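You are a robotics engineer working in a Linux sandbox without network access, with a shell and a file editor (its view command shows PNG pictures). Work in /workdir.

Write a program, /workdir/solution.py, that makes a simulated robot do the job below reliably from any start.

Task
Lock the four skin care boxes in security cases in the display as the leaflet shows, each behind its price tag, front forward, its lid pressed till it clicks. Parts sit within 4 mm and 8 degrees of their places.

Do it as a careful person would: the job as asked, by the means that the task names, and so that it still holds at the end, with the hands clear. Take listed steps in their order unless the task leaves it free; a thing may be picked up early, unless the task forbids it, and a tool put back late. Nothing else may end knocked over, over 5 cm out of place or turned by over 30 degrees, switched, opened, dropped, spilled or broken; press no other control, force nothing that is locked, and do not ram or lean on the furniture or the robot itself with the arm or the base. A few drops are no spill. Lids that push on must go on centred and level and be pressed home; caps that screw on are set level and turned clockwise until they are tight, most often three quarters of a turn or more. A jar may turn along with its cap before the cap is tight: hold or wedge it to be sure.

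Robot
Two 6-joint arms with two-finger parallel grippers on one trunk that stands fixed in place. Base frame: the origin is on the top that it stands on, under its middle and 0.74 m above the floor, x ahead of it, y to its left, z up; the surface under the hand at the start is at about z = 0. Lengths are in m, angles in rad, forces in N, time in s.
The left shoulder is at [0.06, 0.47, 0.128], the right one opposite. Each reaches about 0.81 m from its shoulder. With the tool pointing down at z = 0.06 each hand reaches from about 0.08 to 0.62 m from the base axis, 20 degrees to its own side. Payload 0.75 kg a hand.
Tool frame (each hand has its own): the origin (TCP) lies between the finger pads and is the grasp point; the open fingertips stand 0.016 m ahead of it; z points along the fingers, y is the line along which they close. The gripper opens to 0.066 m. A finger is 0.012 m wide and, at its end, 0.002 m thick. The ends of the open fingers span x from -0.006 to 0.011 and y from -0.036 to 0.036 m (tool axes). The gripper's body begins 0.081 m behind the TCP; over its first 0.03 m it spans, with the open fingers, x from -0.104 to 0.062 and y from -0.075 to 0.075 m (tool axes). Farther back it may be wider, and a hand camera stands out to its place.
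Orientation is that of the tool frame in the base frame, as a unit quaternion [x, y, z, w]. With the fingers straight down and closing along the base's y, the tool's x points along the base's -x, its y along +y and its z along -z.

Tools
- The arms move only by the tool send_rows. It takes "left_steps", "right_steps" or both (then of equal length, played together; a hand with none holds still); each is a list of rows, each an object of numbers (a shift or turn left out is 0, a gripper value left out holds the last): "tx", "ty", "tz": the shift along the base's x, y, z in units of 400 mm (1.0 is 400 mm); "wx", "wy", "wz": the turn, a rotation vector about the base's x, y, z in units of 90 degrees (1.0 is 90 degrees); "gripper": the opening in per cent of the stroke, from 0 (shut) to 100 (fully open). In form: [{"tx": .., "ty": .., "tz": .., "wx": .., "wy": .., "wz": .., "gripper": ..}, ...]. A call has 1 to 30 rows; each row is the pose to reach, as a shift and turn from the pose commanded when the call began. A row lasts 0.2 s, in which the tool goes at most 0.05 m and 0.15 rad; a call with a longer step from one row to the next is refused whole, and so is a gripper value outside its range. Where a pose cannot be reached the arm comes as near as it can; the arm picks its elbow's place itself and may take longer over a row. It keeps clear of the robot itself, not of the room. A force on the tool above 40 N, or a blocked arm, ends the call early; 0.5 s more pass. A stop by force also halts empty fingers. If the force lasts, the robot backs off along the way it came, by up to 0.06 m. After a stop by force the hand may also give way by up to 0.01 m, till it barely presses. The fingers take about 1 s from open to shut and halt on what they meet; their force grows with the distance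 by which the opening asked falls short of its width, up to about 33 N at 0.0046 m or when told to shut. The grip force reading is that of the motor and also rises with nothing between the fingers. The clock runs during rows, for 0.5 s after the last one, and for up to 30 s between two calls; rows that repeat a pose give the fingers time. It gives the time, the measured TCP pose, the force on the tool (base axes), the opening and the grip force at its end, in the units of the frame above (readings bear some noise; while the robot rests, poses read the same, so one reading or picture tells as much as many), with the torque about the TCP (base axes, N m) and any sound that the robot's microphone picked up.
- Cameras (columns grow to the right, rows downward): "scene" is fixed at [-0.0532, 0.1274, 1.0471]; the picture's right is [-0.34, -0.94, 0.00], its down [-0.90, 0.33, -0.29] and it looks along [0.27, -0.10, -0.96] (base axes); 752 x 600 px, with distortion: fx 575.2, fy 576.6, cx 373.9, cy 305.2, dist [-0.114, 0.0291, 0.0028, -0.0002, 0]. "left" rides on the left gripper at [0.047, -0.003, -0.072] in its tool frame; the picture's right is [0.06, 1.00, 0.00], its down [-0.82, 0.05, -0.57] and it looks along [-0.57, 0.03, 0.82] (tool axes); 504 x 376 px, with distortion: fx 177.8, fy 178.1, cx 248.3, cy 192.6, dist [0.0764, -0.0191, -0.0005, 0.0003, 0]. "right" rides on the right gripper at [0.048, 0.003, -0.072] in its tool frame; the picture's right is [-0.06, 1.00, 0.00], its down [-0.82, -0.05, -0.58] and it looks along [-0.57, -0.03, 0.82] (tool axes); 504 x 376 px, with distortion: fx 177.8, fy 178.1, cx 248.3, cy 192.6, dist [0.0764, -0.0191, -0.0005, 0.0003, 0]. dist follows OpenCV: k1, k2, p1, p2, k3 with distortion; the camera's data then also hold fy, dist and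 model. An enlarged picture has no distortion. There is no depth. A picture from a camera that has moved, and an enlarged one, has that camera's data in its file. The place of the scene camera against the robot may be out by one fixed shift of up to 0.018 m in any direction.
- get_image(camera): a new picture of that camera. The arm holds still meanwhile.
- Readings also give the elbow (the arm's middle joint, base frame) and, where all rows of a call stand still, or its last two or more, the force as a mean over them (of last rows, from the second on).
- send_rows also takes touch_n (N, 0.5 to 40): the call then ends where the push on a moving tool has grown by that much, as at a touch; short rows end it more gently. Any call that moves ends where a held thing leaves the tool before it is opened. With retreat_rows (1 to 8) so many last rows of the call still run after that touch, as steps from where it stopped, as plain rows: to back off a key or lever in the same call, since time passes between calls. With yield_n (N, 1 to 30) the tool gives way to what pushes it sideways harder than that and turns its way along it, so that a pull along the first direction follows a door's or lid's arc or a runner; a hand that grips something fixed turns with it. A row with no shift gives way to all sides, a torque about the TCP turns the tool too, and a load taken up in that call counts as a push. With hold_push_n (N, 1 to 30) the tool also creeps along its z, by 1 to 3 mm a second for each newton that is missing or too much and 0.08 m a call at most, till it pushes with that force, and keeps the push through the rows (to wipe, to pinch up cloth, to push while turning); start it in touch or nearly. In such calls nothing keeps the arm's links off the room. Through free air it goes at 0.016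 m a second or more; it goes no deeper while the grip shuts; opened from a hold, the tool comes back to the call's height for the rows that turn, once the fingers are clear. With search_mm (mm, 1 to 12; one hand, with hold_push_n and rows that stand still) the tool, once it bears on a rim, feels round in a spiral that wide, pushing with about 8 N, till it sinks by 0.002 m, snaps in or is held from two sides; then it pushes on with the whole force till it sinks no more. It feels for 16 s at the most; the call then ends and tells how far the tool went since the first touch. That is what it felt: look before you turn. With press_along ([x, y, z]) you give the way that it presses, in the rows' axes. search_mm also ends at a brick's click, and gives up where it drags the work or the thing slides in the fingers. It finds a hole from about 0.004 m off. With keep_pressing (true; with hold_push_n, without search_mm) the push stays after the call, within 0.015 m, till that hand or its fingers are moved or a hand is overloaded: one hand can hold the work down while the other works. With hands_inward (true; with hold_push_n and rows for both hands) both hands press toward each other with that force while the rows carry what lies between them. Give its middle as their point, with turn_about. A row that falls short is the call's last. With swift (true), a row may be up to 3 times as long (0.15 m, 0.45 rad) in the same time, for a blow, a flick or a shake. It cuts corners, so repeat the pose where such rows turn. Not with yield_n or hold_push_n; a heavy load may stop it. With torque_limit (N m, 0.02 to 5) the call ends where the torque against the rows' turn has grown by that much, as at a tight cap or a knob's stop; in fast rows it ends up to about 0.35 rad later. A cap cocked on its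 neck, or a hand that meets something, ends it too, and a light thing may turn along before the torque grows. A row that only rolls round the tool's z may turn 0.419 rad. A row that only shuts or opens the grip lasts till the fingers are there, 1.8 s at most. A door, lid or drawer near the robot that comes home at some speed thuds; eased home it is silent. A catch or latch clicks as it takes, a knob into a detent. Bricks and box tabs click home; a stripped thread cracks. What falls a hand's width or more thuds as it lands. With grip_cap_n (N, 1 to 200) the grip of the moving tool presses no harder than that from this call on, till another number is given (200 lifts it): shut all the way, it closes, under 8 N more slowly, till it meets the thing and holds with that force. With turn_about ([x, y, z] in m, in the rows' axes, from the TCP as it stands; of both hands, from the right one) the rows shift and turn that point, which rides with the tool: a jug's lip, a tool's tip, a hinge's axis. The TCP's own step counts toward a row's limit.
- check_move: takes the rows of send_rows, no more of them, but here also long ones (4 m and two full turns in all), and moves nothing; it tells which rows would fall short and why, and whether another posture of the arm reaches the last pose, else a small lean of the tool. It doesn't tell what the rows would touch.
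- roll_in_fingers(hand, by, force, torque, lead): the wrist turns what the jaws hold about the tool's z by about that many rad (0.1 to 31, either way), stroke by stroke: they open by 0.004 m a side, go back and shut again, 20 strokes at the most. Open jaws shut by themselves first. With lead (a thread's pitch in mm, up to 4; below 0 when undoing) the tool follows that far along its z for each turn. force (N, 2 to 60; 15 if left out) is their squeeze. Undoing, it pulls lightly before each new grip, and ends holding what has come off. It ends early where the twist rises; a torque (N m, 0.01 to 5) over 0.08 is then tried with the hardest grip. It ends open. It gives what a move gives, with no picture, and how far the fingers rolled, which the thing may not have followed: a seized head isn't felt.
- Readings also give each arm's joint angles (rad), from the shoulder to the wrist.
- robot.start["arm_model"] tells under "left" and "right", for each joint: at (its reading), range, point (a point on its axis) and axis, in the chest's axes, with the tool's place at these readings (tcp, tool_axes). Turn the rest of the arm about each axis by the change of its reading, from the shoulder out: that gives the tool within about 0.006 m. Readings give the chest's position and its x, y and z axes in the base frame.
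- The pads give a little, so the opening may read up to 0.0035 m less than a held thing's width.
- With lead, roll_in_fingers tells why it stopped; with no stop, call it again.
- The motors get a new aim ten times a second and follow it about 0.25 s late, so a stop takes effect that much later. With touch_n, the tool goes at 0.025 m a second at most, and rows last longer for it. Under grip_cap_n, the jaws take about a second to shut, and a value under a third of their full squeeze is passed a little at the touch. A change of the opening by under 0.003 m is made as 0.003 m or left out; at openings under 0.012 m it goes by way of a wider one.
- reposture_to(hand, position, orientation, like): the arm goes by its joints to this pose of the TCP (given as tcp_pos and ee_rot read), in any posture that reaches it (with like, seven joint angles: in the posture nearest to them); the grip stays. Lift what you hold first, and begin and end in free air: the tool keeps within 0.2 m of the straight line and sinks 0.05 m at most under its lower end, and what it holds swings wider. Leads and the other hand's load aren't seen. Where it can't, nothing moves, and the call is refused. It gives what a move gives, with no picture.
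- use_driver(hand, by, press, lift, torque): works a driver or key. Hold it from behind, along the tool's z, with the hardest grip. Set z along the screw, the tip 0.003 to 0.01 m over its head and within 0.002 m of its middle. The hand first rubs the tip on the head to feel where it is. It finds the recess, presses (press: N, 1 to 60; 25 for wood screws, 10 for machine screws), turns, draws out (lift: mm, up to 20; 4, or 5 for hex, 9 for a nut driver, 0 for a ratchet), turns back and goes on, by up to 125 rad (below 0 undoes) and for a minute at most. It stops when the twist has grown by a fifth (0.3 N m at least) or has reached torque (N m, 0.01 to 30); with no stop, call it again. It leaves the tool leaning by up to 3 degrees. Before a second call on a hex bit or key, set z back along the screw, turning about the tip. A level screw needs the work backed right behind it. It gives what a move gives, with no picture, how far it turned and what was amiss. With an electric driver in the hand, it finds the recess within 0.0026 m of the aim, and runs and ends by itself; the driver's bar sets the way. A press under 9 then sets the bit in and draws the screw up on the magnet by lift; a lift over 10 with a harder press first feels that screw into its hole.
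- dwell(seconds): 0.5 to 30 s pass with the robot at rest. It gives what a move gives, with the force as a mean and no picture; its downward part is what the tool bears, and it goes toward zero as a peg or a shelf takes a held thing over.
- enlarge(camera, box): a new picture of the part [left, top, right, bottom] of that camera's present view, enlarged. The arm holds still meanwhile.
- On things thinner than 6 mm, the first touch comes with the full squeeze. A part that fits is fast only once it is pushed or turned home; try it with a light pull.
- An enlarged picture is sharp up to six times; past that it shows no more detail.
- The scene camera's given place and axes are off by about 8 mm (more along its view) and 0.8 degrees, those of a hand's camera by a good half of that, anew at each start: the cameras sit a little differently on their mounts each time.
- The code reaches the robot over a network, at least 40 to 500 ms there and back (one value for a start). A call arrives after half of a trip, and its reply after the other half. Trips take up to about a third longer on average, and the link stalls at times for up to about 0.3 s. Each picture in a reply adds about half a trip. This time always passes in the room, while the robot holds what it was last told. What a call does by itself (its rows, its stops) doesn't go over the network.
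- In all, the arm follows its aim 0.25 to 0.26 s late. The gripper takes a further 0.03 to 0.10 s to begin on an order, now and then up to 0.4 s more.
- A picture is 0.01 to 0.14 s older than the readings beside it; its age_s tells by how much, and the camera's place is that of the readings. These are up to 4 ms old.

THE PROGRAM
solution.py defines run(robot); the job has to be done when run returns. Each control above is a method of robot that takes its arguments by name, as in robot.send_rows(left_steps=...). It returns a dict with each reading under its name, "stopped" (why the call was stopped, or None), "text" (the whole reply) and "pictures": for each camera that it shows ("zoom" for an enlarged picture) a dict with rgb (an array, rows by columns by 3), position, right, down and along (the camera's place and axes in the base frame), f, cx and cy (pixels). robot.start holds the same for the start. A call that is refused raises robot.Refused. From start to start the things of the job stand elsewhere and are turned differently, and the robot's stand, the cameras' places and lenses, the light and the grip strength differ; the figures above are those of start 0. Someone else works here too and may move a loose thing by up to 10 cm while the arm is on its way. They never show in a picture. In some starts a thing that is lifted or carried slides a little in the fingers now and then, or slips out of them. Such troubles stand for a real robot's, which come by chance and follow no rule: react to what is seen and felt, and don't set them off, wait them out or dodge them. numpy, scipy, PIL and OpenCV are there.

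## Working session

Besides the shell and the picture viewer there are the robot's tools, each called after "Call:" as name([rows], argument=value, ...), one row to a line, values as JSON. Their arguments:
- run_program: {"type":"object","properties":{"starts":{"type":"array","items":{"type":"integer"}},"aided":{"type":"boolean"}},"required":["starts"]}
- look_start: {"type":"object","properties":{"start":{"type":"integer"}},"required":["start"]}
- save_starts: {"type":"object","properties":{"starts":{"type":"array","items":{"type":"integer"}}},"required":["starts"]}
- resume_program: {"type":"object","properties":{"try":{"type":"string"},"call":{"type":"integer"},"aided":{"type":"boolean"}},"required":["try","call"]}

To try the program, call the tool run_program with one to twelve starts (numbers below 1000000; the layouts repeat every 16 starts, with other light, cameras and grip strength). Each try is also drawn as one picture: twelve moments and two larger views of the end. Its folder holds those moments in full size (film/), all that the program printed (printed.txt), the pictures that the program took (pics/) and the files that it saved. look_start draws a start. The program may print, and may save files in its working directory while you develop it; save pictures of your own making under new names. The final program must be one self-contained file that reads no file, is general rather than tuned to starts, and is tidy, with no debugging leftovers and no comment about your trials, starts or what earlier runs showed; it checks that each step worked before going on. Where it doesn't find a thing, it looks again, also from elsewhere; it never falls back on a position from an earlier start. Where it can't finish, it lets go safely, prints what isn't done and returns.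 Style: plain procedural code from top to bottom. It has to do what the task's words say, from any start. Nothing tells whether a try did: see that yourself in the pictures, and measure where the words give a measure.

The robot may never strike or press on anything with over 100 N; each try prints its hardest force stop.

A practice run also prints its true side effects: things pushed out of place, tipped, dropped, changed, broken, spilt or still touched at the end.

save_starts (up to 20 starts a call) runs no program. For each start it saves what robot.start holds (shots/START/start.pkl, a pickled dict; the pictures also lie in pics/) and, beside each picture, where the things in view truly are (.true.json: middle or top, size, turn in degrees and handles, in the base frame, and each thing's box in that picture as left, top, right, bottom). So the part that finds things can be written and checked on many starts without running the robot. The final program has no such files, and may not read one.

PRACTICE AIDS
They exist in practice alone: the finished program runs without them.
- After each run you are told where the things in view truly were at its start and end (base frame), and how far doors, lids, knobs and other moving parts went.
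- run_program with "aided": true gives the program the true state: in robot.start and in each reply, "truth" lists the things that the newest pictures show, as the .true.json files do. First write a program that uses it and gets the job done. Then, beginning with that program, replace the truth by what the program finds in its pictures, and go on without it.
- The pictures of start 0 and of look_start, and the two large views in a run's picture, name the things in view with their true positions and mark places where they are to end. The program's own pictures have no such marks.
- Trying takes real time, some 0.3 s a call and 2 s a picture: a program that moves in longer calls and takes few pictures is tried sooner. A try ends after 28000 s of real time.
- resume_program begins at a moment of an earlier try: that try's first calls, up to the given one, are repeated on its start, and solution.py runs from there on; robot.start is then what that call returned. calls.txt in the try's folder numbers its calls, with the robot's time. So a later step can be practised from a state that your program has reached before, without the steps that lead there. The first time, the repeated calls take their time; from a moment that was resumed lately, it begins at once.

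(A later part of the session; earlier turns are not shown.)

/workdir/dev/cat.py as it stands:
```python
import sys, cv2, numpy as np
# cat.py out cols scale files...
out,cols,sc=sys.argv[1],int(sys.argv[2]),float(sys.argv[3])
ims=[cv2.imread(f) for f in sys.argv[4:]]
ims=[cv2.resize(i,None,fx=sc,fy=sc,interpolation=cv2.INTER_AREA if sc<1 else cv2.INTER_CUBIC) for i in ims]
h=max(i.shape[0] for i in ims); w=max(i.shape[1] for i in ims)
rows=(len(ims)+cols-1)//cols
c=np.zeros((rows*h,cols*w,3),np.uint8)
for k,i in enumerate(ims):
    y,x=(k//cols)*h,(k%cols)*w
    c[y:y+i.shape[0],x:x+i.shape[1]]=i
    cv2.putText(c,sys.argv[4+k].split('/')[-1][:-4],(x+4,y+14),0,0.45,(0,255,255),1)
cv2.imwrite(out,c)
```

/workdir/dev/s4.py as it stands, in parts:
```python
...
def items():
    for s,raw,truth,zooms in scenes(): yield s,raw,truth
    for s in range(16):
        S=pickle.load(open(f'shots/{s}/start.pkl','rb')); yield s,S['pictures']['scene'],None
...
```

```bash
cd /workdir && cat src/30_arm.py src/35_motion.py src/40_eyes.py
```

```text
# ---------------------------------------------------------------- arm geometry

UPPER_ARM, ELBOW_OFFSET, FOREARM, HAND_LENGTH = np.hypot(0.3, 0.06), np.arctan2(0.06, 0.3), 0.3, 0.1997
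JOINT_LOW = np.array([-2.9, -1.7, 0.3, -1.6, 0.15, -3.02])
JOINT_HIGH = np.array([2.9, 1.2, 3.05, 1.6, 2.18, 3.02])


def links(hand, q):
    """Elbow, wrist, tool pose and joint axes at these joint angles."""
    waist = rot_z(q[0])
    fore = waist @ rot_y(q[1] + q[2])
    rolled = fore @ rot_z(q[3])
    R = rolled @ rot_y(q[4]) @ rot_z(q[5])
    elbow = SHOULDER[hand] + UPPER_ARM * (waist @ rot_y(q[1] + ELBOW_OFFSET))[:, 2]
    wrist = elbow + FOREARM * fore[:, 2]
    axes = np.array([UP, waist[:, 1], waist[:, 1], fore[:, 2], rolled[:, 1], R[:, 2]])
    return elbow, wrist, pose(wrist + HAND_LENGTH * R[:, 2], R), axes


def tool_pose(hand, q):
    return links(hand, q)[2]


def joint_angles(hand, T):
    """Joint angles for a tool pose; beyond reach, those of the stretched arm."""
    w = T[:3, 3] - HAND_LENGTH * T[:3, 2] - SHOULDER[hand]
    c = np.clip((w @ w - UPPER_ARM ** 2 - FOREARM ** 2) / (2 * UPPER_ARM * FOREARM), -1, 0.975)
    bend, swing = np.arccos(c), np.arctan2(w[1], w[0])
    lean = np.arctan2(np.hypot(w[0], w[1]), w[2]) - np.arctan2(FOREARM * np.sin(bend), UPPER_ARM + FOREARM * c)
    M = (rot_z(swing) @ rot_y(lean + bend)).T @ T[:3, :3]
    return np.array([swing, lean - ELBOW_OFFSET, bend + ELBOW_OFFSET, np.arctan2(M[1, 2], M[0, 2]),
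                     np.arccos(np.clip(M[2, 2], -1, 1)), np.arctan2(M[2, 1], -M[2, 0])])


def joint_room(q):
    """The least distance of any joint from its limit."""
    return min((q - JOINT_LOW).min(), (JOINT_HIGH - q).min())


def jacobian(hand, q):
    elbow, wrist, T, axes = links(hand, q)
    pivots = np.array([SHOULDER[hand], SHOULDER[hand], elbow, wrist, wrist, wrist])
    return np.c_[np.cross(axes, T[:3, 3] - pivots), axes].T


def lever(arm_vector):
    """How a nudge of a frame moves a frame that is fixed to it at this distance."""
    A = np.eye(6)
    A[:3, 3:] = np.cross(arm_vector, np.eye(3))
    return A


# ---------------------------------------------------------------- moving by the readings

LAG_UP = np.array([3.0, -2.0, 1.0, 3.0, 5.0, 3.0]) / 1000
LAG_DOWN = np.array([-3.0, -36.0, -15.0, -3.0, -4.0, -3.0]) / 1000


def reading(job, hand):
    return pose(job["reply"][hand + "_tcp_pos"], Rotation.from_quat(job["reply"][hand + "_ee_rot"]).as_matrix())


def reposture(job, hand, T):
    """Go to a pose in free air; the pose commanded is then known exactly."""
    job["reply"] = job["robot"].reposture_to(hand=hand, position=T[:3, 3].tolist(),
                                             orientation=Rotation.from_matrix(T[:3, :3]).as_quat().tolist())
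    job[hand].update(command=T, synced=True)


def rows_to(start, poses):
    steps = [offset(T, start) / np.repeat([0.4, np.pi / 2], 3) for T in poses]
    return [dict(zip(("tx", "ty", "tz", "wx", "wy", "wz"), step.tolist())) for step in steps]


def send(job, hand, commands, opening=None, **options):
    """Play commanded poses, with more rows between those that lie too far apart.  False after a stop."""
    arm = job[hand]
    poses = []
    for T in commands:
        last = poses[-1] if poses else arm["command"]
        d = offset(T, last)
        n = int(max(norm(d[:3]) / 0.049, norm(d[3:]) / 0.148)) + 1
        poses += [nudged(last, d * (i + 1) / n) for i in range(n)]
    while poses:
        batch = list(itertools.takewhile(lambda T: norm(offset(T, arm["command"])[3:]) < 2.9, poses[:30]))
        rows = rows_to(arm["command"], batch)
        if opening is not None:
            for row in rows:
                row["gripper"] = float(np.clip(100 * opening / STROKE, 0, 100))
        job["reply"] = job["robot"].send_rows(**{hand + "_steps": rows}, **options)
        arm["command"], poses = batch[-1], poses[len(batch):]
        if job["reply"]["stopped"]:
            arm.update(command=reading(job, hand), synced=False)
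            return False
    return True


def lag_scale(hand, q):
    """The shoulder's friction grows with the load of the outstretched arm."""
    return np.array([1, max(norm((links(hand, q)[1] - SHOULDER[hand])[:2]), 0.12) / 0.43, 1, 1, 1, 1])


def follow(job, hand, path, **options):
    """Take the joints along a path, each commanded ahead by its friction lag, and learn that lag anew."""
    arm = job[hand]
    first = last = joint_angles(hand, reading(job, hand))
    ahead = (joint_angles(hand, arm["command"]) - first) / lag_scale(hand, first)
    way, commands = np.zeros(6), []
    for q in path:
        going = np.abs(q - last) > 0.0012
        way = np.where(going, np.sign(q - last), way)
        last = np.where(going, q, last)
        lag = np.where(way > 0, arm["lag_up"], np.where(way < 0, arm["lag_down"], ahead))
        commands.append(tool_pose(hand, np.clip(q + lag * lag_scale(hand, q), JOINT_LOW - 0.1, JOINT_HIGH + 0.015)))
    if not send(job, hand, commands + commands[-1:], **options):
        return False
    now = joint_angles(hand, reading(job, hand))
    behind = (joint_angles(hand, arm["command"]) - now) / lag_scale(hand, now)
    if arm["synced"] and np.abs(now - path[-1]).max() < 0.02 and not arm["touching"]:
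        arm["lag_up"] += 0.5 * (way > 0) * np.clip(behind - arm["lag_up"], -0.006, 0.006)
        arm["lag_down"] += 0.5 * (way < 0) * np.clip(behind - arm["lag_down"], -0.006, 0.006)
    return True


def timed(hand, corners, speed):
    """Joint angles, one set a row, along a line of joint angles; it starts and ends slowly."""
    poses = [tool_pose(hand, q) for q in corners]
    steps = [offset(b, a) for a, b in zip(poses, poses[1:])]
    marks = np.r_[0, np.cumsum([max(norm(d[:3]) / (0.2 * speed), norm(d[3:]) / 0.13, 1e-6) for d in steps])]
    pace = np.ones(int(marks[-1] + 1.9))
    pace[0] *= 0.7
    pace[-1] *= 0.35
    at = np.cumsum(pace) / pace.sum() * marks[-1]
    return np.array([np.interp(at, marks, column) for column in np.transpose(corners)]).T



# ---------------------------------------------------------------- where a hand truly is
# The readings are off by errors that the hand camera reveals.  A Kalman filter keeps them for each arm:
# joint offsets (6), sag (2), the foot's place (6), the tool's seat (6) and a rest that changes on the way (6).

ERROR_SIZE = np.r_[[2.5 * DEG] * 6, [DEG] * 2, [2 * MM] * 3, [0.3 * DEG] * 3, [2 * MM] * 3, [0.6 * DEG] * 3, [MM] * 3, [0.3 * DEG] * 3]


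def sag(q, errors):
    return np.array([0, errors[6] * (np.sin(q[1]) + np.sin(q[1] + q[2]) - 1), errors[7] * (np.sin(q[1] + q[2]) - 1), 0, 0, 0])


def foot_error(hand, errors):
    return nudged(pose(SHOULDER[hand]), errors[8:14]) @ pose(-SHOULDER[hand])


def true_tool(hand, q, errors):
    """The tool's true pose at these readings of the joints."""
    T = tool_pose(hand, q + errors[:6] + sag(q, errors))
    return nudged(foot_error(hand, errors) @ T @ nudged(pose(), errors[14:20]), errors[20:])


def joints_for(job, hand, T):
    """The readings of the joints at which the tool truly has this pose."""
    errors = job[hand]["errors"]
    T = inverse(foot_error(hand, errors)) @ nudged(T, -errors[20:]) @ inverse(nudged(pose(), errors[14:20]))
    q = joint_angles(hand, T) - errors[:6]
    return q - sag(q, errors)


def joints_now(job, hand):
    return joint_angles(hand, reading(job, hand))


def tool_now(job, hand):
    return true_tool(hand, joints_now(job, hand), job[hand]["errors"])


def error_gradient(hand, q, errors, mount):
    """The true pose of what is mounted on the tool, and how it moves with each error."""
    T = true_tool(hand, q, errors) @ mount
    return T, np.array([offset(true_tool(hand, q, errors + 1e-5 * e) @ mount, T) / 1e-5 for e in np.eye(len(errors))]).T


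def doubt_at(job, hand, q):
    """How far the tool may be from where it is thought to be at these joint angles (one standard deviation)."""
    H = error_gradient(hand, q, job[hand]["errors"], pose())[1][:3]
    return np.sqrt(np.linalg.eigvalsh(H @ job[hand]["doubt"] @ H.T).max())


def calibrate_mount(job, hand, picture):
    """Where the hand camera sits, from a picture of the open fingers."""
    given = inverse(reading(job, hand)) @ picture["given"]
    fits = []
    for depth in (-8 * MM, 0, 8 * MM):
        fingers = dict(kind="fingers", pose=pose(given[:3, 2] * depth), cov=spread(8, 0.5))
        for shift, _ in best_shifts(picture, [visible_edges(picture, given, fingers)], 30, 2, 1):
            fingers["pose"] = shifted(fingers["pose"], given[:3, :2] @ shift * 0.07 / picture["f"])
            fits += fit([picture], dict(pose=given, cov=spread(0.001, 0.001)), [fingers])[1]
    best = max(fits, key=lambda fingers: fingers["support"])
    job[hand]["mount"] = inverse(best["pose"]) @ given
    return best["support"] > 0.8


def mask_fingers(job, hand, picture):
    covered = np.zeros_like(picture["free"])
    for side in (-1, 1):
        outline = finger_outline(side, job["reply"][hand + "_width"])
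        rest = outline[[3, 0, 0]] + np.array([(1.5, 200, 0), (-10, 200, -25), (-10, 3, -25)]) * MM * [1, side, 1]
        cv2.fillPoly(covered, [np.rint(project(picture, job[hand]["mount"], np.r_[outline, rest])[0]).astype(np.int32)], 1)
    covered[:16] = 1
    picture["free"] &= 1 - cv2.dilate(covered, np.ones((7, 7), np.uint8))
    return picture


def hand_picture(job, hand):
    return mask_fingers(job, hand, prepare(job["robot"].get_image(camera=hand)["pictures"][hand]))


def on_table(job):
    """The things whose place is known and that no hand holds."""
    return [thing for thing in job["things"] if not thing.get("lost") and not thing.get("held")]


def look(job, hand, focus=(), picture=None):
    """Measure the hand, its load and the things in its view.  False if the picture doesn't match what is expected."""
    arm, q = job[hand], joints_now(job, hand)
    picture = picture or hand_picture(job, hand)
    kept = np.r_[np.ones(20), np.full(6, np.exp(-norm(q - arm["looked_at"]) / 0.3))]
    arm["errors"] = arm["errors"] * kept
    arm["doubt"] = arm["doubt"] * np.outer(kept, kept) + np.diag(ERROR_SIZE ** 2 * np.r_[np.full(20, 0.0004), 1.15 - kept[20:] ** 2])
    arm["looked_at"] = q
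    eye, H = error_gradient(hand, q, arm["errors"], arm["mount"])
    camera = dict(pose=eye, cov=H @ arm["doubt"] @ H.T)
    blur = 2.5 * picture["f"] * np.sqrt(np.trace(camera["cov"][3:, 3:]) / 3 + np.trace(camera["cov"][:3, :3]) / 3 / 0.17 ** 2)
    load = [arm["load"]] if arm["load"] else []
    for thing in load:
        thing["pose"] = eye @ inverse(arm["grip"] @ arm["mount"])
        thing["cov"] = lever(thing["pose"][:3, 3] - tool_now(job, hand)[:3, 3])
        thing["cov"] = thing["cov"] @ spread(2, 3) @ thing["cov"].T
    known = on_table(job) + load
    amount = {id(thing): visible_edges(picture, eye, thing, known)["weight"].sum() for thing in known}
    near = sorted((t for t in on_table(job) if amount[id(t)] > 3 and t["kind"] != "leaflet"),
                  key=lambda t: -amount[id(t)] - 1000 * any(t is f for f in focus))[:7]
    chosen = load + near
    others = [thing for thing in known if not any(thing is c for c in chosen)]
    refined, fitted = align(picture, camera, chosen, others, blur if blur > 7 else 0)
    if match(fitted) < 0.55:
        refined, fitted = max((refined, fitted), align(picture, camera, chosen, others, max(1.5 * blur, 16)), key=lambda r: match(r[1]))
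    arm.update(picture=picture, eye=refined)
    for thing in known:
        thing.update(seen=0, support=0)
    for thing, new in zip(chosen, fitted):
        thing.update(seen=new["seen"], support=new["support"])
    if match(fitted) < 0.5:
        return False
    before = arm["errors"]
    for _ in range(3):
        eye, H = error_gradient(hand, q, arm["errors"], arm["mount"])
        S = H @ arm["doubt"] @ H.T
        gain = arm["doubt"] @ H.T @ np.linalg.inv(S)
        arm["errors"] = before + gain @ (offset(refined["pose"], eye) + H @ (arm["errors"] - before))
    arm["doubt"] = arm["doubt"] - gain @ (S - refined["cov"]) @ gain.T
    for thing, new in zip(chosen, fitted):
        if confirmed(thing) and thing["kind"] != "display":
            thing.update(pose=new["pose"], cov=new["cov"] + resting(0.4, 0.4))
            if thing.get("held"):
                arm["grip"] = inverse(new["pose"]) @ refined["pose"] @ inverse(arm["mount"])
            elif thing["kind"] in BOXES and not thing.get("read"):
                read_front(picture, refined["pose"], thing, known)
        if not thing.get("held") and thing["seen"] > 12:
            thing["missed"] = thing["support"] < 0.35
    return True


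def confirmed(thing):
    """Whether the last picture showed a thing where it is thought to be."""
    return thing["seen"] > 6 and thing["support"] > 0.55


# ---------------------------------------------------------------- the scene camera

PLATES = dict(kind="plates", pose=pose(), cov=spread(0.3, 0.03))


def enlarged(job, picture, point, times):
    """An enlarged picture of the scene camera round a point."""
    ray = (project(picture, job["scene"]["pose"], point)[0] - picture["centre"]) / picture["f"]
    uv = picture["centre"] + picture["f"] * ray * (1 + np.dot(picture["barrel"], [ray @ ray, (ray @ ray) ** 2]))
    whole = np.array(picture["free"].shape[::-1])
    half = whole / times / 2
    uv = np.clip(uv, half, whole - half)
    return prepare(job["robot"].enlarge(camera="scene", box=[int(v) for v in np.r_[uv - half, uv + half]])["pictures"]["zoom"])


def first_survey(job):
    """Calibrate the scene camera and find the things in its picture."""
    picture = prepare(job["robot"].get_image(camera="scene")["pictures"]["scene"])
    given = dict(pose=picture["given"], cov=spread(12, 0.8))
    camera, plates = align(picture, given, [PLATES], [], 45)
    camera = camera if match(plates) > 0.4 else given
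    things = search(picture, camera, [kind for kind in COUNT for _ in range(COUNT[kind])], [])
    pictures = [picture]
    for reaches in ((5, 3, 2, 2), (8, 5, 3, 2, 2)):
        start = [dict(thing, cov=resting(10, 5)) for thing in things]
        camera, (_, *things) = fit(pictures, dict(given, pose=camera["pose"], prior=given["pose"]), [PLATES] + start, reaches)
        job["scene"] = camera
        if len(pictures) == 1:
            points = [t["pose"][:3, 3] for t in things if t["kind"] in BOXES or (t["kind"] != "display" and t["merit"] < 0.7)]
            points += [p for t in things if t["kind"] == "display" for p in place(t["pose"], [(-0.09, 0, 0), (0.09, 0, 0)])]
            pictures += [enlarged(job, picture, point, 4.5) for point in points]
    job["things"] = [dict(t, cov=t["cov"] + resting(0.4, 0.4 * (t["kind"] != "display"))) for t in things if t["support"] > 0.5]
    for thing, zoom in itertools.product(job["things"], pictures[1:]):
        if thing["kind"] in BOXES and not thing.get("read"):
            read_front(zoom, camera["pose"], thing, job["things"])
```

```bash
cd /workdir && cat src/50_plan.py src/60_act.py src/90_main.py dev/harness.py
```

```text
# ---------------------------------------------------------------- keeping clear

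# Blocks round a finger (y counted from its pad) and round the gripper's body: from and to along x, y, z in mm.
FINGER_BLOCKS = (((-8, 13), (0, 8), (0, 17)), ((-15, 16), (0, 15), (-18, 0)),
                 ((-21, 20), (0, 23), (-36, -18)), ((-28, 30), (0, 42), (-81, -36)))
BODY_BLOCKS = (((-104, 62), (-75, 75), (-111, -81)), ((-110, 62), (-75, 75), (-240, -111)))
# The table, the robot's post and the arms' feet.
FIXED = [(pose((0.3, 0, -0.05)), (3, 3, 0.1)), (pose((0, 0, 0.4)), (0.045, 0.045, 0.8)), (pose((0, 0, 0.03)), (0.1, 0.1, 0.06))] + [
    (pose(SHOULDER[hand] * [1, 1, 0]), size) for hand in HANDS for size in ((0.11, 0.11, 0.26), (0.17, 0.17, 0.012))]


def hand_blocks(opening):
    spans = [np.array(block) * MM for block in BODY_BLOCKS]
    spans += [(np.array(block) * MM + [[0], [opening / 2], [0]]) * [[1], [side], [1]] for block in FINGER_BLOCKS for side in (-1, 1)]
    return [(pose(span.mean(axis=1)), np.ptp(span, axis=1)) for span in spans]


def bounds(things):
    return [(thing["pose"], SIZE[thing["kind"]]) for thing in things]


def obstacles(job, but=()):
    return FIXED + bounds(thing for thing in on_table(job) if not any(thing is other for other in but))


def clearance(poses, moving, fixed, most=0.03):
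    """The least gap, up to a limit, between blocks that ride on these poses and fixed blocks."""
    A = (np.asarray(poses)[:, None] @ np.array([T for T, _ in moving])).reshape(-1, 4, 4)
    a = np.tile([size for _, size in moving], (len(poses), 1)) / 2
    B, b = np.array([T for T, _ in fixed]), np.array([size for _, size in fixed]) / 2
    apart = np.einsum("nmi,mij->nmj", A[:, None, :3, 3] - B[:, :3, 3], B[:, :3, :3])
    i, j = np.nonzero(norm(np.maximum(np.abs(apart) - b, 0)) < norm(a)[:, None] + most)
    if not len(i):
        return most
    u, v = A[i, :3, :3].transpose(0, 2, 1), B[j, :3, :3].transpose(0, 2, 1)
    axes = np.concatenate([u, v, np.cross(u[:, :, None], v[:, None]).reshape(-1, 9, 3)], axis=1)
    axes = unit(axes) * (norm(axes) > 1e-3)[..., None]
    gaps = (np.abs(np.einsum("nki,ni->nk", axes, A[i, :3, 3] - B[j, :3, 3]))
            - np.einsum("nkl,nl->nk", np.abs(axes @ u.transpose(0, 2, 1)), a[i])
            - np.einsum("nkl,nl->nk", np.abs(axes @ v.transpose(0, 2, 1)), b[j]))
    return min(most, np.where(norm(axes) > 0.5, gaps, -1).max(axis=1).min())


def straight(job, hand, start, end):
    """Joint angles along a straight line between true poses of the tool."""
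    d = offset(end, start)
    count = int(max(norm(d[:3]) / 0.015, norm(d[3:]) / 0.08)) + 2
    return np.array([joints_for(job, hand, nudged(start, d * share)) for share in np.linspace(0, 1, count)])


def room(q):
    """How far a posture keeps from the joints' limits and from the stretched arm."""
    return min(joint_room(q), q[2] - 0.5)


def route(job, hand, start, end, moving, fixed, lowest=0.0):
    """Legs of joint angles from one true pose to another: up, across and down, as low as is clear.  None if there is no way."""
    errors = job[hand]["errors"]
    ends = min(clearance([start, end], moving, fixed), 0.005) - MM
    wanted = min(0.014 + 2 * doubt_at(job, hand, joints_for(job, hand, end)), 0.029)
    best, widest = None, 0.005
    for height in np.arange(max(lowest, min(start[2, 3], end[2, 3])), 0.4, 0.012):
        above = [shifted(T, UP * max(0, height - T[2, 3])) for T in (start, end)]
        up, down = straight(job, hand, start, above[0]), straight(job, hand, above[1], end)
        across = np.linspace(up[-1], down[0], int(np.abs(up[-1] - down[0]).max() / 0.035) + 2)
        gap = clearance([true_tool(hand, q, errors) for q in across], moving, fixed)
        if gap > widest and all(clearance([true_tool(hand, q, errors) for q in leg], moving, fixed) >= ends
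                                and min(map(joint_room, leg)) > -0.02 for leg in (up, down)):
            best, widest = [leg for leg in (up, across, down) if np.abs(leg[0] - leg[-1]).max() > 0.002], gap + MM
            if gap >= wanted:
                break
    return best


# ---------------------------------------------------------------- choosing a grip

PAD = np.array([3, 0, 8]) * MM
GRIP_DEPTH = {"case": 14 * MM, "lid": 14 * MM}
LID_OVERLAP = 10 * MM


def display_of(job):
    return next(thing for thing in job["things"] if thing["kind"] == "display")


def goal_pose(job, kind, slot):
    """Where a part belongs."""
    x, form, _ = POCKETS[slot]
    foot = POCKET_FLOOR + (CASE_FLOOR if kind in BOXES else SIZE[form + " case"][2] - LID_OVERLAP if "lid" in kind else 0)
    return display_of(job)["pose"] @ pose((x, 0, foot + SIZE[kind][2] / 2 - SIZE["display"][2] / 2))


def entry_depth(kind, slot):
    """How far above its place a part's foot is level with the top of what it goes into or over."""
    case, box = SIZE[POCKETS[slot][1] + " case"][2], SIZE[POCKETS[slot][2]][2]
    if kind in BOXES:
        return case - CASE_FLOOR
    return SIZE["display"][2] - POCKET_FLOOR if "case" in kind else box + CASE_FLOOR - case + LID_OVERLAP


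def upright(T):
    return T[2, 2] > 0.9


def grips(thing):
    """Tool poses in a thing's frame by which it can be taken as it rests, with its width there."""
    size, up = SIZE[thing["kind"]], np.rint(thing["pose"][2, :3])
    anchor = UP * (size[2] / 2 - GRIP_DEPTH.get(material_of(thing["kind"]), 12 * MM)) * upright(thing["pose"])
    for y in np.r_[np.eye(3), -np.eye(3)]:
        if abs(y @ up) < 0.5 and abs(y @ size) < 0.058 and not (y[2] and thing["kind"] not in BOXES):
            for tilt in (0, 9, -9, 18, -18, 27, -27, 36, -36, 45, -45):
                R = np.c_[np.cross(up, y), y, -up] @ rot_y(tilt * DEG)
                yield pose(anchor - R @ PAD, R), abs(y @ size)


def reach_cost(job, hand, T, rise, moving, fixed):
    """What it costs to have the tool at a pose and straight above it; infinite where it can't be."""
    lean = np.arccos(min(1, -T[2, 2]))
    if lean > 48 * DEG or abs(T[2, 1]) > 0.3:
        return np.inf
    least = min(room(joints_for(job, hand, shifted(T, UP * h))) for h in (0, rise))
    if least < 0.06:
        return np.inf
    gap = clearance([shifted(T, UP * h) for h in np.linspace(0, rise, 4)], moving, fixed[1:], 0.015)
    if min(gap - 2 * MM, clearance([T], moving[:10], fixed[:1]) - 3 * MM) < 0:
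        return np.inf
    return (lean / (30 * DEG)) ** 1.5 + 3 * max(0, 0.3 - least) + (0.015 - gap) / 0.006


def hover_rise(thing, T):
    """How far the tool rises from a grip till its fingertips stand well clear of the thing."""
    return thing["pose"][2, 3] + np.abs(thing["pose"][2, :3]) @ SIZE[thing["kind"]] / 2 + 0.04 - T[2, 3]


def pick_options(job, thing):
    fixed = obstacles(job, [thing])
    options = [dict(hand=hand, grip=G, width=width, cost=reach_cost(job, hand, thing["pose"] @ G, hover_rise(thing, thing["pose"] @ G),
                                                                     hand_blocks(min(STROKE, width + 0.02)), fixed))
               for hand in HANDS for G, width in grips(thing)]
    return [option for option in options if option["cost"] < np.inf]


def with_goals(job, thing, options, goals, rise, but):
    """Those ways of taking a thing that can also set it at one of the goals, the cheapest first."""
    fixed, plans = obstacles(job, [thing] + but), []
    for option, goal in itertools.product(options, goals):
        cost = reach_cost(job, option["hand"], goal @ option["grip"], rise, hand_blocks(min(STROKE, option["width"] + 0.012)), fixed)
        if cost < np.inf:
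            blind = 7 * max(0, (goal @ option["grip"])[2, 0]) * (rise > 0.03)
            plans.append(dict(option, goal=goal, cost=option["cost"] + cost + blind))
    return sorted(plans, key=lambda plan: plan["cost"])


def in_slot(job, slot):
    return [thing for thing in job["things"] if thing.get("slot") == slot]


def direct_plans(job, thing, slot, options=None):
    kind = thing["kind"]
    goals = [goal_pose(job, kind, slot) @ S for S in ([pose()] if kind in BOXES else symmetries(kind))]
    options = pick_options(job, thing) if options is None else options
    return with_goals(job, thing, options, goals, entry_depth(kind, slot) + 0.02, in_slot(job, slot)) if upright(thing["pose"]) else []


def free_spots(job, thing):
    """Places on the table with room for a thing and for the fingers round it."""
    spots = TABLE[30:140:5, 30:-30:5].reshape(-1, 3)
    free = np.full(len(spots), 0.05)
    for T, size in obstacles(job, [thing])[1:]:
        local = (spots + UP * 0.005 - T[:3, 3]) @ T[:3, :3]
        free = np.minimum(free, norm(np.maximum(np.abs(local) - np.array(size) / 2, 0)) - norm(SIZE[thing["kind"]][:2]) / 2)
    return spots[free > 0.015], free[free > 0.015]


def detour_plans(job, thing, slot, options):
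    """Ways to set a thing down, upright or at least on its side, where it is better to take."""
    kind, (spots, free) = thing["kind"], free_spots(job, thing)
    near = SHOULDER[min(HANDS, key=lambda hand: norm(SHOULDER[hand] - goal_pose(job, kind, slot)[:3, 3]))]
    able = SHOULDER[min(options, key=lambda option: option["cost"])["hand"]]
    stretch = sum(np.maximum(0, norm(spots - shoulder) - 0.48) for shoulder in (near, able))
    order = np.argsort(stretch - 0.7 * free + 0.1 * norm(spots - thing["pose"][:3, 3]))
    chosen, plans = [], []
    for spot in spots[order]:
        if len(chosen) < 5 and all(norm(spot - other) > 0.045 for other in chosen):
            chosen.append(spot)
    for spot, turn in itertools.product(chosen, np.arange(0, 360, 45) * DEG):
        sides = [np.eye(3)] if thing["pose"][2, 2] > -0.5 else [rot_x(np.pi / 2), rot_y(np.pi / 2)]
        goals = [pose(spot + UP * (np.abs(R[2]) @ SIZE[kind] / 2), rot_z(turn) @ R) for R in sides]
        plans += with_goals(job, thing, options, goals, 0.02, [])[:1]
    plans = sorted(plans, key=lambda plan: plan["cost"])[:14]
    for plan in plans:
        before, thing["pose"] = thing["pose"], plan["goal"]
        plan["cost"] += 2 + min([onward["cost"] for onward in direct_plans(job, thing, slot)] + [9])
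        thing["pose"] = before
    return [dict(plan, detour=True) for plan in plans]


def carrying(thing, grip, width):
    return hand_blocks(width) + [(inverse(grip), SIZE[thing["kind"]])]


def plan_move(job, things, slot, busy):
    """The best way to bring one of these things to a slot or, failing that, nearer to it.  The busy hand is preferred."""
    options = [(thing, pick_options(job, thing)) for thing in things]
    plans = [dict(plan, thing=thing) for thing, ways in options for plan in direct_plans(job, thing, slot, ways)]
    for more in range(2):
        for plan in sorted(plans, key=lambda plan: plan["cost"] + 0.3 * (plan["hand"] != busy))[:8]:
            thing, grip = plan["thing"], plan["grip"]
            rise = 0.015 + (0 if plan.get("detour") else entry_depth(thing["kind"], slot))
            if (more or plan["cost"] < 3.3) and route(job, plan["hand"], shifted(thing["pose"] @ grip, UP * 0.01), shifted(plan["goal"] @ grip, UP * rise),
                                                      carrying(thing, grip, plan["width"]), obstacles(job, [thing])) is not None:
                return plan
        if not more:
            plans += [dict(plan, thing=thing) for thing, ways in options if ways for plan in detour_plans(job, thing, slot, ways)]
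    raise Trouble("no way to take the " + things[0]["kind"])


# ---------------------------------------------------------------- taking and setting down

def other_hand(hand):
    return HANDS[1 - HANDS.index(hand)]


def move(job, hand, path, **options):
    if not follow(job, hand, path, **options):
        raise Trouble("the %s arm was stopped: %s" % (hand, job["reply"]["stopped"]))


def glide(job, hand, T, speed=0.06, **options):
    """Straight to a true pose nearby."""
    move(job, hand, timed(hand, straight(job, hand, tool_now(job, hand), T), speed), **options)


def travel(job, hand, T, opening=None):
    """To a true pose, over whatever stands between."""
    arm = job[hand]
    moving = hand_blocks(max(job["reply"][hand + "_width"], opening or 0))
    moving += [(inverse(arm["grip"]), SIZE[arm["load"]["kind"]])] if arm["load"] else []
    legs = route(job, hand, tool_now(job, hand), T, moving, obstacles(job))
    if legs is None:
        raise Trouble("no clear way for the %s arm" % hand)
    arm["parked"] = False
    if legs:
        move(job, hand, np.concatenate([timed(hand, leg, 0.17) for leg in legs]), opening=opening)


def parking(hand):
    side = np.sign(SHOULDER[hand][1])
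    return pose((0.14, 0.7 * side, 0.3), rot_z(1.2 * side) @ rot_y(np.pi))


def park(job, hand):
    """Out of the way of the other arm and of the scene camera."""
    if not job[hand]["parked"]:
        moving, now = hand_blocks(STROKE), tool_now(job, hand)
        legs = route(job, hand, now, parking(hand), moving, obstacles(job), 0.2)
        if legs is None:
            glide(job, hand, shifted(now, UP * max(0, 0.22 - now[2, 3])))
            reposture(job, hand, parking(hand))
        elif legs:
            move(job, hand, np.concatenate([timed(hand, leg, 0.2) for leg in legs]))
        job[hand]["parked"] = True


def set_opening(job, hand, opening):
    send(job, hand, [job[hand]["command"]], opening=opening)
    return job["reply"][hand + "_width"]


def see(job, hand, thing, also=()):
    """Look, and make sure that a thing is where it is thought to be."""
    if not look(job, hand, [thing, *also]) or not confirmed(thing):
        raise Trouble("the %s is not seen where it was" % thing["kind"])


def pick(job, plan):
    hand, thing, grip, width = plan["hand"], plan["thing"], plan["grip"], plan["width"]
    arm = job[hand]
    park(job, other_hand(hand))
    rise = hover_rise(thing, thing["pose"] @ grip)
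    for _ in range(4):
        unsure = doubt_at(job, hand, joints_for(job, hand, thing["pose"] @ grip)) > 3.5 * MM
        travel(job, hand, shifted(thing["pose"] @ grip, UP * (rise + 0.04 * unsure)), min(STROKE, width + 0.02))
        see(job, hand, thing)
        miss = offset(tool_now(job, hand), shifted(thing["pose"] @ grip, UP * rise))
        if norm(miss[:3]) < 4 * MM and norm(miss[3:]) < 3 * DEG:
            break
    glide(job, hand, thing["pose"] @ grip, 0.09)
    see(job, hand, thing)
    miss = offset(tool_now(job, hand), thing["pose"] @ grip)
    if norm(miss[:3]) > 2 * MM or norm(miss[3:]) > 2 * DEG:
        glide(job, hand, thing["pose"] @ grip)
    held = set_opening(job, hand, 0)
    if not -4.5 * MM < held - width < 2 * MM:
        raise Trouble("the fingers did not close on the " + thing["kind"])
    thing["held"] = True
    arm.update(load=thing, grip=pose(grip[:3, 3], grip[:3, :3]), width=width)
    arm["grip"][:3, 3] += grip[:3, :3] @ ([1, 0, 1] * ((inverse(grip) @ inverse(thing["pose"]) @ tool_now(job, hand))[:3, 3]))


def foot_miss(thing, T):
    """How far the corners of a thing's foot lie sideways from where they would at this pose."""
    size = SIZE[thing["kind"]] / 2
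    corners = rectangle(0, 0, -size[2], size[0], size[1])
    return norm((place(thing["pose"], corners) - place(T, corners))[:, :2]).max()


def seat_of(job, plan, slot):
    """The planned goal, moved to where the slot's case truly stands."""
    goal = plan["goal"]
    for case in in_slot(job, slot)[:1]:
        nominal = goal_pose(job, case["kind"], slot)
        d = min((offset(case["pose"] @ S, nominal) for S in symmetries(case["kind"])), key=lambda d: abs(d[5]))
        goal = nudged(goal, d * [1, 1, 0, 0, 0, 1])
    return goal


def line_up(job, plan, slot, height, within):
    """Bring the held thing straight over its seat at this height, by looking and correcting."""
    hand, thing = plan["hand"], plan["thing"]
    for _ in range(5):
        glide(job, hand, shifted(seat_of(job, plan, slot), UP * height) @ job[hand]["grip"])
        see(job, hand, thing, in_slot(job, slot) + [display_of(job)])
        miss = offset(thing["pose"], shifted(seat_of(job, plan, slot), UP * height))
        if foot_miss(thing, seat_of(job, plan, slot)) < within and norm(miss[3:5]) < 1.2 * DEG and abs(miss[2]) < 2.5 * MM:
            return
        within += 0.2 * MM
    raise Trouble("the %s does not line up with its place" % thing["kind"])


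def let_go(job, hand, T):
    """Open the fingers and take the load to rest at this pose."""
    arm = job[hand]
    set_opening(job, hand, min(STROKE, arm["width"] + 0.012))
    arm["load"].update(held=False, pose=T, cov=resting(1.2, 2))
    arm["load"] = None


def put(job, plan, slot):
    hand, thing = plan["hand"], plan["thing"]
    arm, entry = job[hand], 0 if plan.get("detour") else entry_depth(thing["kind"], slot)
    travel(job, hand, shifted(plan["goal"], UP * (entry + 0.015)) @ arm["grip"])
    see(job, hand, thing, in_slot(job, slot) + [display_of(job)])
    if plan.get("detour"):
        glide(job, hand, shifted(plan["goal"], UP * 0.5 * MM) @ arm["grip"], 0.04)
        let_go(job, hand, plan["goal"])
    else:
        line_up(job, plan, slot, entry + 4 * MM, 1.1 * MM)
        line_up(job, plan, slot, entry - 6 * MM, 2.5 * MM)
        if "lid" in thing["kind"]:
            press(job, plan, slot)
        else:
            glide(job, hand, shifted(seat_of(job, plan, slot), UP * (7.5 * MM if thing["kind"] in BOXES else 0.7 * MM)) @ arm["grip"])
        let_go(job, hand, seat_of(job, plan, slot))
        thing["slot"] = slot
    now = tool_now(job, hand)
    glide(job, hand, shifted(now, UP * hover_rise(thing, now)), 0.12)
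    see(job, hand, thing, in_slot(job, slot))


def press(job, plan, slot):
    hand = plan["hand"]
    line_up(job, plan, slot, LID_OVERLAP + 2 * MM, 1.1 * MM)
    for push in (4, 10, 18, 28):
        job["reply"] = job["robot"].send_rows(**{hand + "_steps": [{}] * 10}, hold_push_n=push)
        print(job["reply"]["text"])
        look(job, hand, [plan["thing"]])
    job[hand].update(command=reading(job, hand), synced=False)


# ---------------------------------------------------------------- the job

def begin(robot):
    job = dict(robot=robot, reply=robot.start, things=[])
    for hand in HANDS:
        job[hand] = dict(errors=np.zeros(len(ERROR_SIZE)), doubt=np.diag(ERROR_SIZE ** 2), looked_at=np.zeros(6), load=None,
                         lag_up=LAG_UP.copy(), lag_down=LAG_DOWN.copy(), touching=False, parked=True)
        reposture(job, hand, parking(hand))
    first_survey(job)
    latest, job["reply"] = job["reply"], robot.start
    for hand in HANDS:
        picture = prepare(robot.start["pictures"][hand])
        calibrate_mount(job, hand, picture)
        look(job, hand, picture=mask_fingers(job, hand, picture))
    job["reply"] = latest
    return job


def run(robot):
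    job = begin(robot)
    busy = "left"
    for stage, slots in (("case", (0, 1, 2, 3)), ("box", (2, 1, 0, 3)), ("lid", (1, 2, 3, 0))):
        for slot in slots:
            kind = POCKETS[slot][2] if stage == "box" else POCKETS[slot][1] + " " + stage
            while not any(thing["kind"] == kind for thing in in_slot(job, slot)):
                plan = plan_move(job, [t for t in on_table(job) if t["kind"] == kind and "slot" not in t], slot, busy)
                busy = plan["hand"]
                pick(job, plan)
                put(job, plan, slot)
    for hand in HANDS:
        park(job, hand)


# ================= development harness
import pickle, time, traceback, os, sys
np.set_printoptions(precision=3,suppress=True,linewidth=170)
_LOG=open('log.txt','w'); _N=[0]; _JOB=[None]
def log(*a): print(*a,file=_LOG); _LOG.flush()
def fmt(d): return '['+' '.join('%5.1f'%v for v in d[:3]/MM)+' |'+' '.join('%5.2f'%v for v in d[3:]/DEG)+']'
def _draw(picture,camera,things,scale=2,gain=1.3):
    im=np.clip(picture['rgb']*gain,0,255).astype(np.uint8)[:,:,::-1].copy()
    im[picture['free']==0]=im[picture['free']==0]//2+np.array([60,0,0],np.uint8)
    im=cv2.resize(im,None,fx=scale,fy=scale,interpolation=cv2.INTER_CUBIC)
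    for t in things:
        e=visible_edges(picture,camera,t,things)
        if len(e['uv'])==0: continue
        d,tr=edge_points(picture,e,2)
        for u,dd,w in zip(e['uv'],d,tr):
            cv2.circle(im,tuple(np.rint(((u+0.5)*scale-0.5)*16).astype(int)),18,(0,255,0) if w>0.3 and abs(dd)<1.2 else (0,0,255),-1,cv2.LINE_AA,4)
    return im
class _Rec:
    def __init__(s,r): s._r=r; s.start=r.start; s.Refused=r.Refused; s.n=0; s.moves=[]
    def __getattr__(s,name):
        def call(**kw):
            s.n+=1; r=getattr(s._r,name)(**kw)
            if 'clock' in r and 'left_tcp_pos' in r:
                s.clock=r['clock']; s.moves.append((s.n,name,kw,{k:v for k,v in r.items() if k not in('pictures','truth')}))
                extra=[l for l in r['text'].split('\n') if l.split(':')[0] not in r or 'sound' in l]
                if r.get('stopped') or extra: log('   #%d t=%.0f'%(s.n,r['clock']),name,'STOPPED' if r.get('stopped') else '',r.get('stopped') or '',' / '.join(extra)[:400])
            if r.get('truth'): s.truth=r['truth']
            s.last=r
            return r
        return call
def _wrap(name,before=None,after=None):
    f=globals()[name]
    def g(*a,**k):
        c=before(*a,**k) if before else None
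        r=f(*a,**k)
        if after: after(c,r,*a,**k)
        return r
    globals()[name]=g
def _state(job): return {k:({a:b for a,b in v.items() if a!='picture'} if k in HANDS else v) for k,v in job.items() if k not in('robot','reply')}|dict(reply={k:v for k,v in job['reply'].items() if k!='pictures'})
def _look0(job,hand,focus=(),picture=None,**k):
    _JOB[0]=job; return tool_now(job,hand),pickle.dumps(_state(job)),job[hand].get('grip'),time.process_time()
def _look1(c,ok,job,hand,focus=(),picture=None,**k):
    _N[0]+=1; arm=job[hand]; R=job['robot']; os.makedirs('looks',exist_ok=True)
    things=on_table(job)+([arm['load']] if arm['load'] else [])
    s='  L%03d #%d t=%.0f %s %s %.1fs arm%s'%(_N[0],R.n,job['reply']['clock'],hand[0],'ok' if ok else 'FAIL',time.process_time()-c[3],fmt(offset(tool_now(job,hand),c[0])))
    if arm['load']:
        s+=' inhand'+fmt(offset(inverse(arm['grip']),inverse(c[2])))
        if _GOAL: s+=' goal'+fmt(offset(arm['load']['pose'],seat_of(job,*_GOAL) if not _GOAL[0].get('detour') else _GOAL[0]['goal']))
    s+=' '+' '.join('%s%s:%.2f/%.0f'%('*' if t.get('held') else '',''.join(w[0] for w in t['kind'].split()),t['support'],t['seen']) for t in things if t.get('seen',0)>3)
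    log(s)
    cv2.imwrite('looks/%03d.jpg'%_N[0],_draw(arm['picture'],arm['eye']['pose'],things))
    P=arm['picture']; pickle.dump((c[1],hand,dict({k:P[k] for k in('free','f','centre','given','barrel')},rgb=P['rgb'].astype(np.float16)),[[i for i,t in enumerate(job['things']) if t is f][0] for f in focus],getattr(R,'truth',None)),open('looks/%03d.pkl'%_N[0],'wb'))
_wrap('look',_look0,_look1)
_GOAL=[]
def _pick0(job,plan,*a,**k):
    _GOAL[:]=[]; t=plan['thing']; R=job['robot']
    log('PICK #%d t=%.0f'%(R.n,job['reply']['clock']),t['kind'],t['pose'][:3,3],plan['hand'],'tilt %.0f cost %.1f'%(np.degrees(np.arcsin((t['pose']@plan['grip'])[2,0])),plan['cost']),'DETOUR %s'%plan['goal'][:3,3] if plan.get('detour') else '','read' if t.get('read') else '')
    pickle.dump(_state(job),open('state_%03d.pkl'%R.n,'wb'))
_wrap('pick',_pick0,lambda c,r,job,plan,*a,**k: log('  gripped %.1f force %.0f'%(job['reply'][plan['hand']+'_width']/MM,job['reply'][plan['hand']+'_grip_force'])))
def _put0(job,plan,slot): _GOAL[:]=[plan,slot]
def _put1(c,r,job,plan,slot): log('  PUT slot',slot,fmt(offset(plan['thing']['pose'],plan['goal'])))
_wrap('put',_put0,_put1)
_T=Trouble.__init__
def _trouble(s,*a): log('  TROUBLE',*a); _T(s,*a)
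Trouble.__init__=_trouble
_run=run
def run(robot):
    R=_Rec(robot)
    try: _run(R)
    except Exception: print(traceback.format_exc()[-700:]); log(traceback.format_exc())
    pickle.dump(R.moves,open('moves.pkl','wb'))
    if _JOB[0]: pickle.dump(_state(_JOB[0]),open('state_end.pkl','wb'))
```

```bash
cd /workdir && tail -n 22 runs/008_start17/log.txt | cut -c1-260; echo ------; tail -n 20 runs/008_start18/log.txt | cut -c1-260; ls runs/008_start17 runs/008_start18
```

```text
  L068 #176 t=245 l ok 0.1s arm[  0.1  -0.2   0.2 |-0.02 -0.01  0.01] inhand[  0.1  -0.1  -0.2 | 0.32  0.68 -0.09] goal[  0.7  -0.5   3.1 | 0.59  0.11  0.17] d:0.74/83 s:0.22/19 dc:1.00/27 sf:0.89/25 tl:0.95/21 tl:0.66/17 wl:0.53/30 *wl:0.82/74
  L069 #178 t=247 l ok 0.1s arm[ -0.1  -0.0   0.0 |-0.01  0.04 -0.07] inhand[  0.0   0.0  -0.1 |-0.13  0.42 -0.06] goal[  0.7  -1.1   2.9 | 0.58 -0.22  0.32] d:0.77/82 s:0.24/16 dc:1.00/27 sf:0.92/25 tl:0.95/21 tl:0.70/17 wl:0.58/27 *wl:0.84/74
  L070 #180 t=250 l ok 0.1s arm[ -0.1   0.2   0.1 | 0.04  0.03  0.03] inhand[  0.1  -0.0  -0.2 | 0.22  0.61 -0.01] goal[  0.7  -0.9   2.0 | 0.83 -0.05  0.52] d:0.79/80 s:0.22/18 dc:1.00/27 sf:0.91/25 tl:1.00/19 tl:0.76/16 wl:0.59/27 *wl:0.85/75
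  L071 #183 t=254 l ok 0.1s arm[ -0.3  -0.1  -1.1 |-0.23 -0.28 -0.02] d:0.90/124 s:0.57/17 dc:0.93/27 sf:0.90/31 wl:0.90/83 tl:0.96/25 wl:0.60/29
  PUT slot 1 [  0.9  -1.2   0.2 | 0.01  0.00  0.13]
PICK #183 t=254 wide lid [ 0.078 -0.327  0.016] right tilt 0 cost 1.2  
  L072 #187 t=268 r ok 0.1s arm[ -0.3  -1.9  -1.6 |-0.04  0.03  0.28] d:0.51/20 wl:0.88/81
  L073 #189 t=269 r ok 0.0s arm[  0.1   0.1  -0.1 | 0.08  0.01  0.05] d:0.45/16 wl:0.90/82
  TROUBLE the fingers did not close on the wide lid
Traceback (most recent call last):
  File "solution.py", line 1409, in run
    try: _run(R)
         ~~~~^^^
  File "solution.py", line 1335, in run
    pick(job, plan)
    ~~~~^^^^^^^^^^^
  File "solution.py", line 1375, in g
    r=f(*a,**k)
  File "solution.py", line 1232, in pick
    raise Trouble("the fingers did not close on the " + thing["kind"])
<run_path>.Trouble: the fingers did not close on the wide lid

------
  L042 #112 t=157 r ok 0.1s arm[  0.2  -0.0   0.0 |-0.01 -0.05 -0.07] inhand[  0.0   0.2  -0.1 |-0.30 -0.07  0.09] goal[  0.3   0.6  48.9 | 0.04  0.23  0.13] d:0.87/98 wl:1.00/23 tl:1.00/9 wc:1.00/12 wc:1.00/15 tc:0.89/14 *nc:0.97/47
  L043 #114 t=158 r ok 0.1s arm[  0.0  -0.2  -0.0 | 0.06 -0.03 -0.01] inhand[ -0.0  -0.1   0.0 | 0.28  0.04 -0.06] goal[ -0.3   1.1  40.5 | 0.06 -0.25  0.16] d:0.89/97 wl:1.00/24 tl:1.00/7 wc:1.00/11 wc:1.00/16 tc:0.90/17 *nc:0.97/47
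  L044 #118 t=162 r ok 0.1s arm[ -0.4   0.0   0.4 | 0.05  0.02  0.09] d:0.86/158 nc:0.51/42 sf:1.00/17 wl:1.00/28 wc:1.00/12 wc:0.76/35 tc:0.90/26
  TROUBLE the night cream is not seen where it was
Traceback (most recent call last):
  File "solution.py", line 1409, in run
    try: _run(R)
         ~~~~^^^
  File "solution.py", line 1336, in run
    put(job, plan, slot)
    ~~~^^^^^^^^^^^^^^^^^
  File "solution.py", line 1375, in g
    r=f(*a,**k)
  File "solution.py", line 1295, in put
    see(job, hand, thing, in_slot(job, slot))
    ~~~^^^^^^^^^^^^^^^^^^^^^^^^^^^^^^^^^^^^^^
  File "solution.py", line 1210, in see
    raise Trouble("the %s is not seen where it was" % thing["kind"])
<run_path>.Trouble: the night cream is not seen where it was

runs/008_start17:
calls.txt
film
film.png
log.txt
looks
moves.pkl
pics
printed.txt
solution.py
state_010.pkl
state_025.pkl
state_041.pkl
state_060.pkl
state_077.pkl
state_094.pkl
state_123.pkl
state_138.pkl
state_159.pkl
state_183.pkl
state_end.pkl

runs/008_start18:
calls.txt
film
film.png
log.txt
looks
moves.pkl
pics
printed.txt
solution.py
state_009.pkl
state_026.pkl
state_043.pkl
state_063.pkl
state_078.pkl
state_097.pkl
state_end.pkl
```

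```bash
cd /workdir && python - <<'E'
import pickle
m=pickle.load(open('runs/008_start17/moves.pkl','rb'))
for n,name,kw,r in m[-6:]:
    print(n,name,{k:(v if not k.endswith('steps') else (len(v),v[-1])) for k,v in kw.items()})
    print('   ',r['right_tcp_pos'],r['right_width'],r['right_grip_force'],r['stopped'])
print(m[-1][3]['text'])
for n,name,kw,r in m:
    if 'snap' in r['text']: print(n,list(r.keys())); print(r['text'])
E
python dev/cat.py /tmp/a.png 2 0.7 runs/008_start17/looks/072.jpg runs/008_start17/looks/073.jpg runs/008_start18/looks/043.jpg runs/008_start18/looks/044.jpg
```

```text
184 send_rows {'left_steps': (30, {'tx': -0.19284008571234806, 'ty': 1.6116165825326403, 'tz': 0.39845489242149523, 'wx': -0.005443283860661438, 'wy': 0.06244692132204566, 'wz': 1.7641223392400227})}
    [0.1353, -0.6929, 0.3018] 0.0461 0.1 None
185 send_rows {'right_steps': (22, {'tx': -0.024761862763955783, 'ty': 0.9240405259746226, 'tz': -0.5189522072961802, 'wx': -0.0013517395012773317, 'wy': 0.009778158123294833, 'wz': 1.803308227428733, 'gripper': 100.0})}
    [0.1258, -0.324, 0.0956] 0.0659 0.1 None
186 send_rows {'right_steps': (4, {'tx': -0.10520111009527433, 'ty': -0.007949668775351915, 'tz': -0.05470421524990103, 'wx': -0.001918137420081192, 'wy': 0.0008582955934630477, 'wz': 0.1949686752145427, 'gripper': 100.0})}
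    [0.0833, -0.3268, 0.0742] 0.0659 0.1 None
188 send_rows {'right_steps': (5, {'tx': -0.000768012807725385, 'ty': 0.004430966903946759, 'tz': -0.11598819908182623, 'wx': -0.0062730476306017205, 'wy': 0.005131218094852964, 'wz': -0.0038488755075353383})}
    [0.0832, -0.3261, 0.0664] 0.0659 0.0 None
190 send_rows {'right_steps': (6, {'tx': 0.0005165202235402067, 'ty': -0.00027874091102178533, 'tz': 0.0005244008229956382, 'wx': -0.0008815154251911917, 'wy': -0.0005480773430634182, 'wz': -0.008109747740199411})}
    [0.0834, -0.3259, 0.0667] 0.0659 0.1 None
191 send_rows {'right_steps': (1, {'tx': 0.0, 'ty': 0.0, 'tz': 0.0, 'wx': 0.0, 'wy': 0.0, 'wz': 0.0, 'gripper': 0.0})}
    [0.0833, -0.3261, 0.0663] 0.0 22.7 None
clock: 272.2
left_tcp_pos: [0.1395, 0.6939, 0.2869]
left_ee_rot: [-0.565, 0.825, -0.006, -0.007]
left_force: [1.6, 1.7, -0.1]
left_mean force: [1.09, 2.3, 0.63]
left_moment: [0.08, -0.03, 0.0]
left_width: 0.0659
left_grip_force: 0.0
left_joint angles: [-1.23, -0.372, 0.0, 1.749, 0.002, 1.782, -0.03]
left_elbow: [0.042, 0.4199, 0.4289]
right_tcp_pos: [0.0833, -0.3261, 0.0663]
right_ee_rot: [0.818, -0.576, 0.014, 0.003]
right_force: [-0.3, 0.3, 3.0]
right_mean force: [-0.01, 0.37, 2.93]
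right_moment: [-0.18, 0.02, -0.02]
right_width: 0.0
right_grip_force: 22.7
right_joint angles: [1.44, -0.572, 0.0, 2.653, -0.024, 1.08, -0.464]
right_elbow: [0.045, -0.5819, 0.4121]
right joints allow a turn about the tool's z of: [3.491, -2.443]
chest position: [-0.0, -0.0002, 0.1281]
chest axes: [[1.0, 0.0, 0.0], [0.0, 1.0, 0.0], [0.0, 0.0, 1.0]]
179 ['stopped', 'text', 'clock', 'left_tcp_pos', 'left_ee_rot', 'left_force', 'left_mean force', 'left_moment', 'left_width', 'left_grip_force', 'left_joint angles', 'left_elbow', 'right_tcp_pos', 'right_ee_rot', 'right_force', 'right_mean force', 'right_moment', 'right_width', 'right_grip_force', 'right_joint angles', 'right_elbow', "left joints allow a turn about the tool's z of", 'chest position', 'chest axes', 'heard']
clock: 250.2
left_tcp_pos: [0.2153, 0.0487, 0.0795]
left_ee_rot: [0.704, 0.71, -0.012, 0.014]
left_force: [-3.7, 7.8, 29.0]
left_mean force: [-2.74, 7.65, 28.14]
left_moment: [0.41, 0.34, 0.12]
left_width: 0.0533
left_grip_force: 32.9
left_joint angles: [1.213, 0.363, 0.0, 1.576, 0.012, 1.168, -0.356]
left_elbow: [0.117, 0.3178, 0.387]
right_tcp_pos: [0.1354, -0.6931, 0.3016]
right_ee_rot: [0.568, 0.823, 0.002, -0.013]
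right_force: [-0.4, -0.4, -0.7]
right_mean force: [0.19, -0.45, 0.06]
right_moment: [-0.01, 0.02, -0.01]
right_width: 0.0461
right_grip_force: 0.1
right_joint angles: [-1.234, -0.365, 0.0, 1.695, -0.014, 1.834, -0.028]
right_elbow: [0.0432, -0.4209, 0.43]
left joints allow a turn about the tool's z of: [2.618, -3.316]
chest position: [-0.0, -0.0002, 0.1281]
chest axes: [[1.0, 0.0, 0.0002], [0.0, 1.0, 0.0], [-0.0002, 0.0, 1.0]]
heard: snap
```

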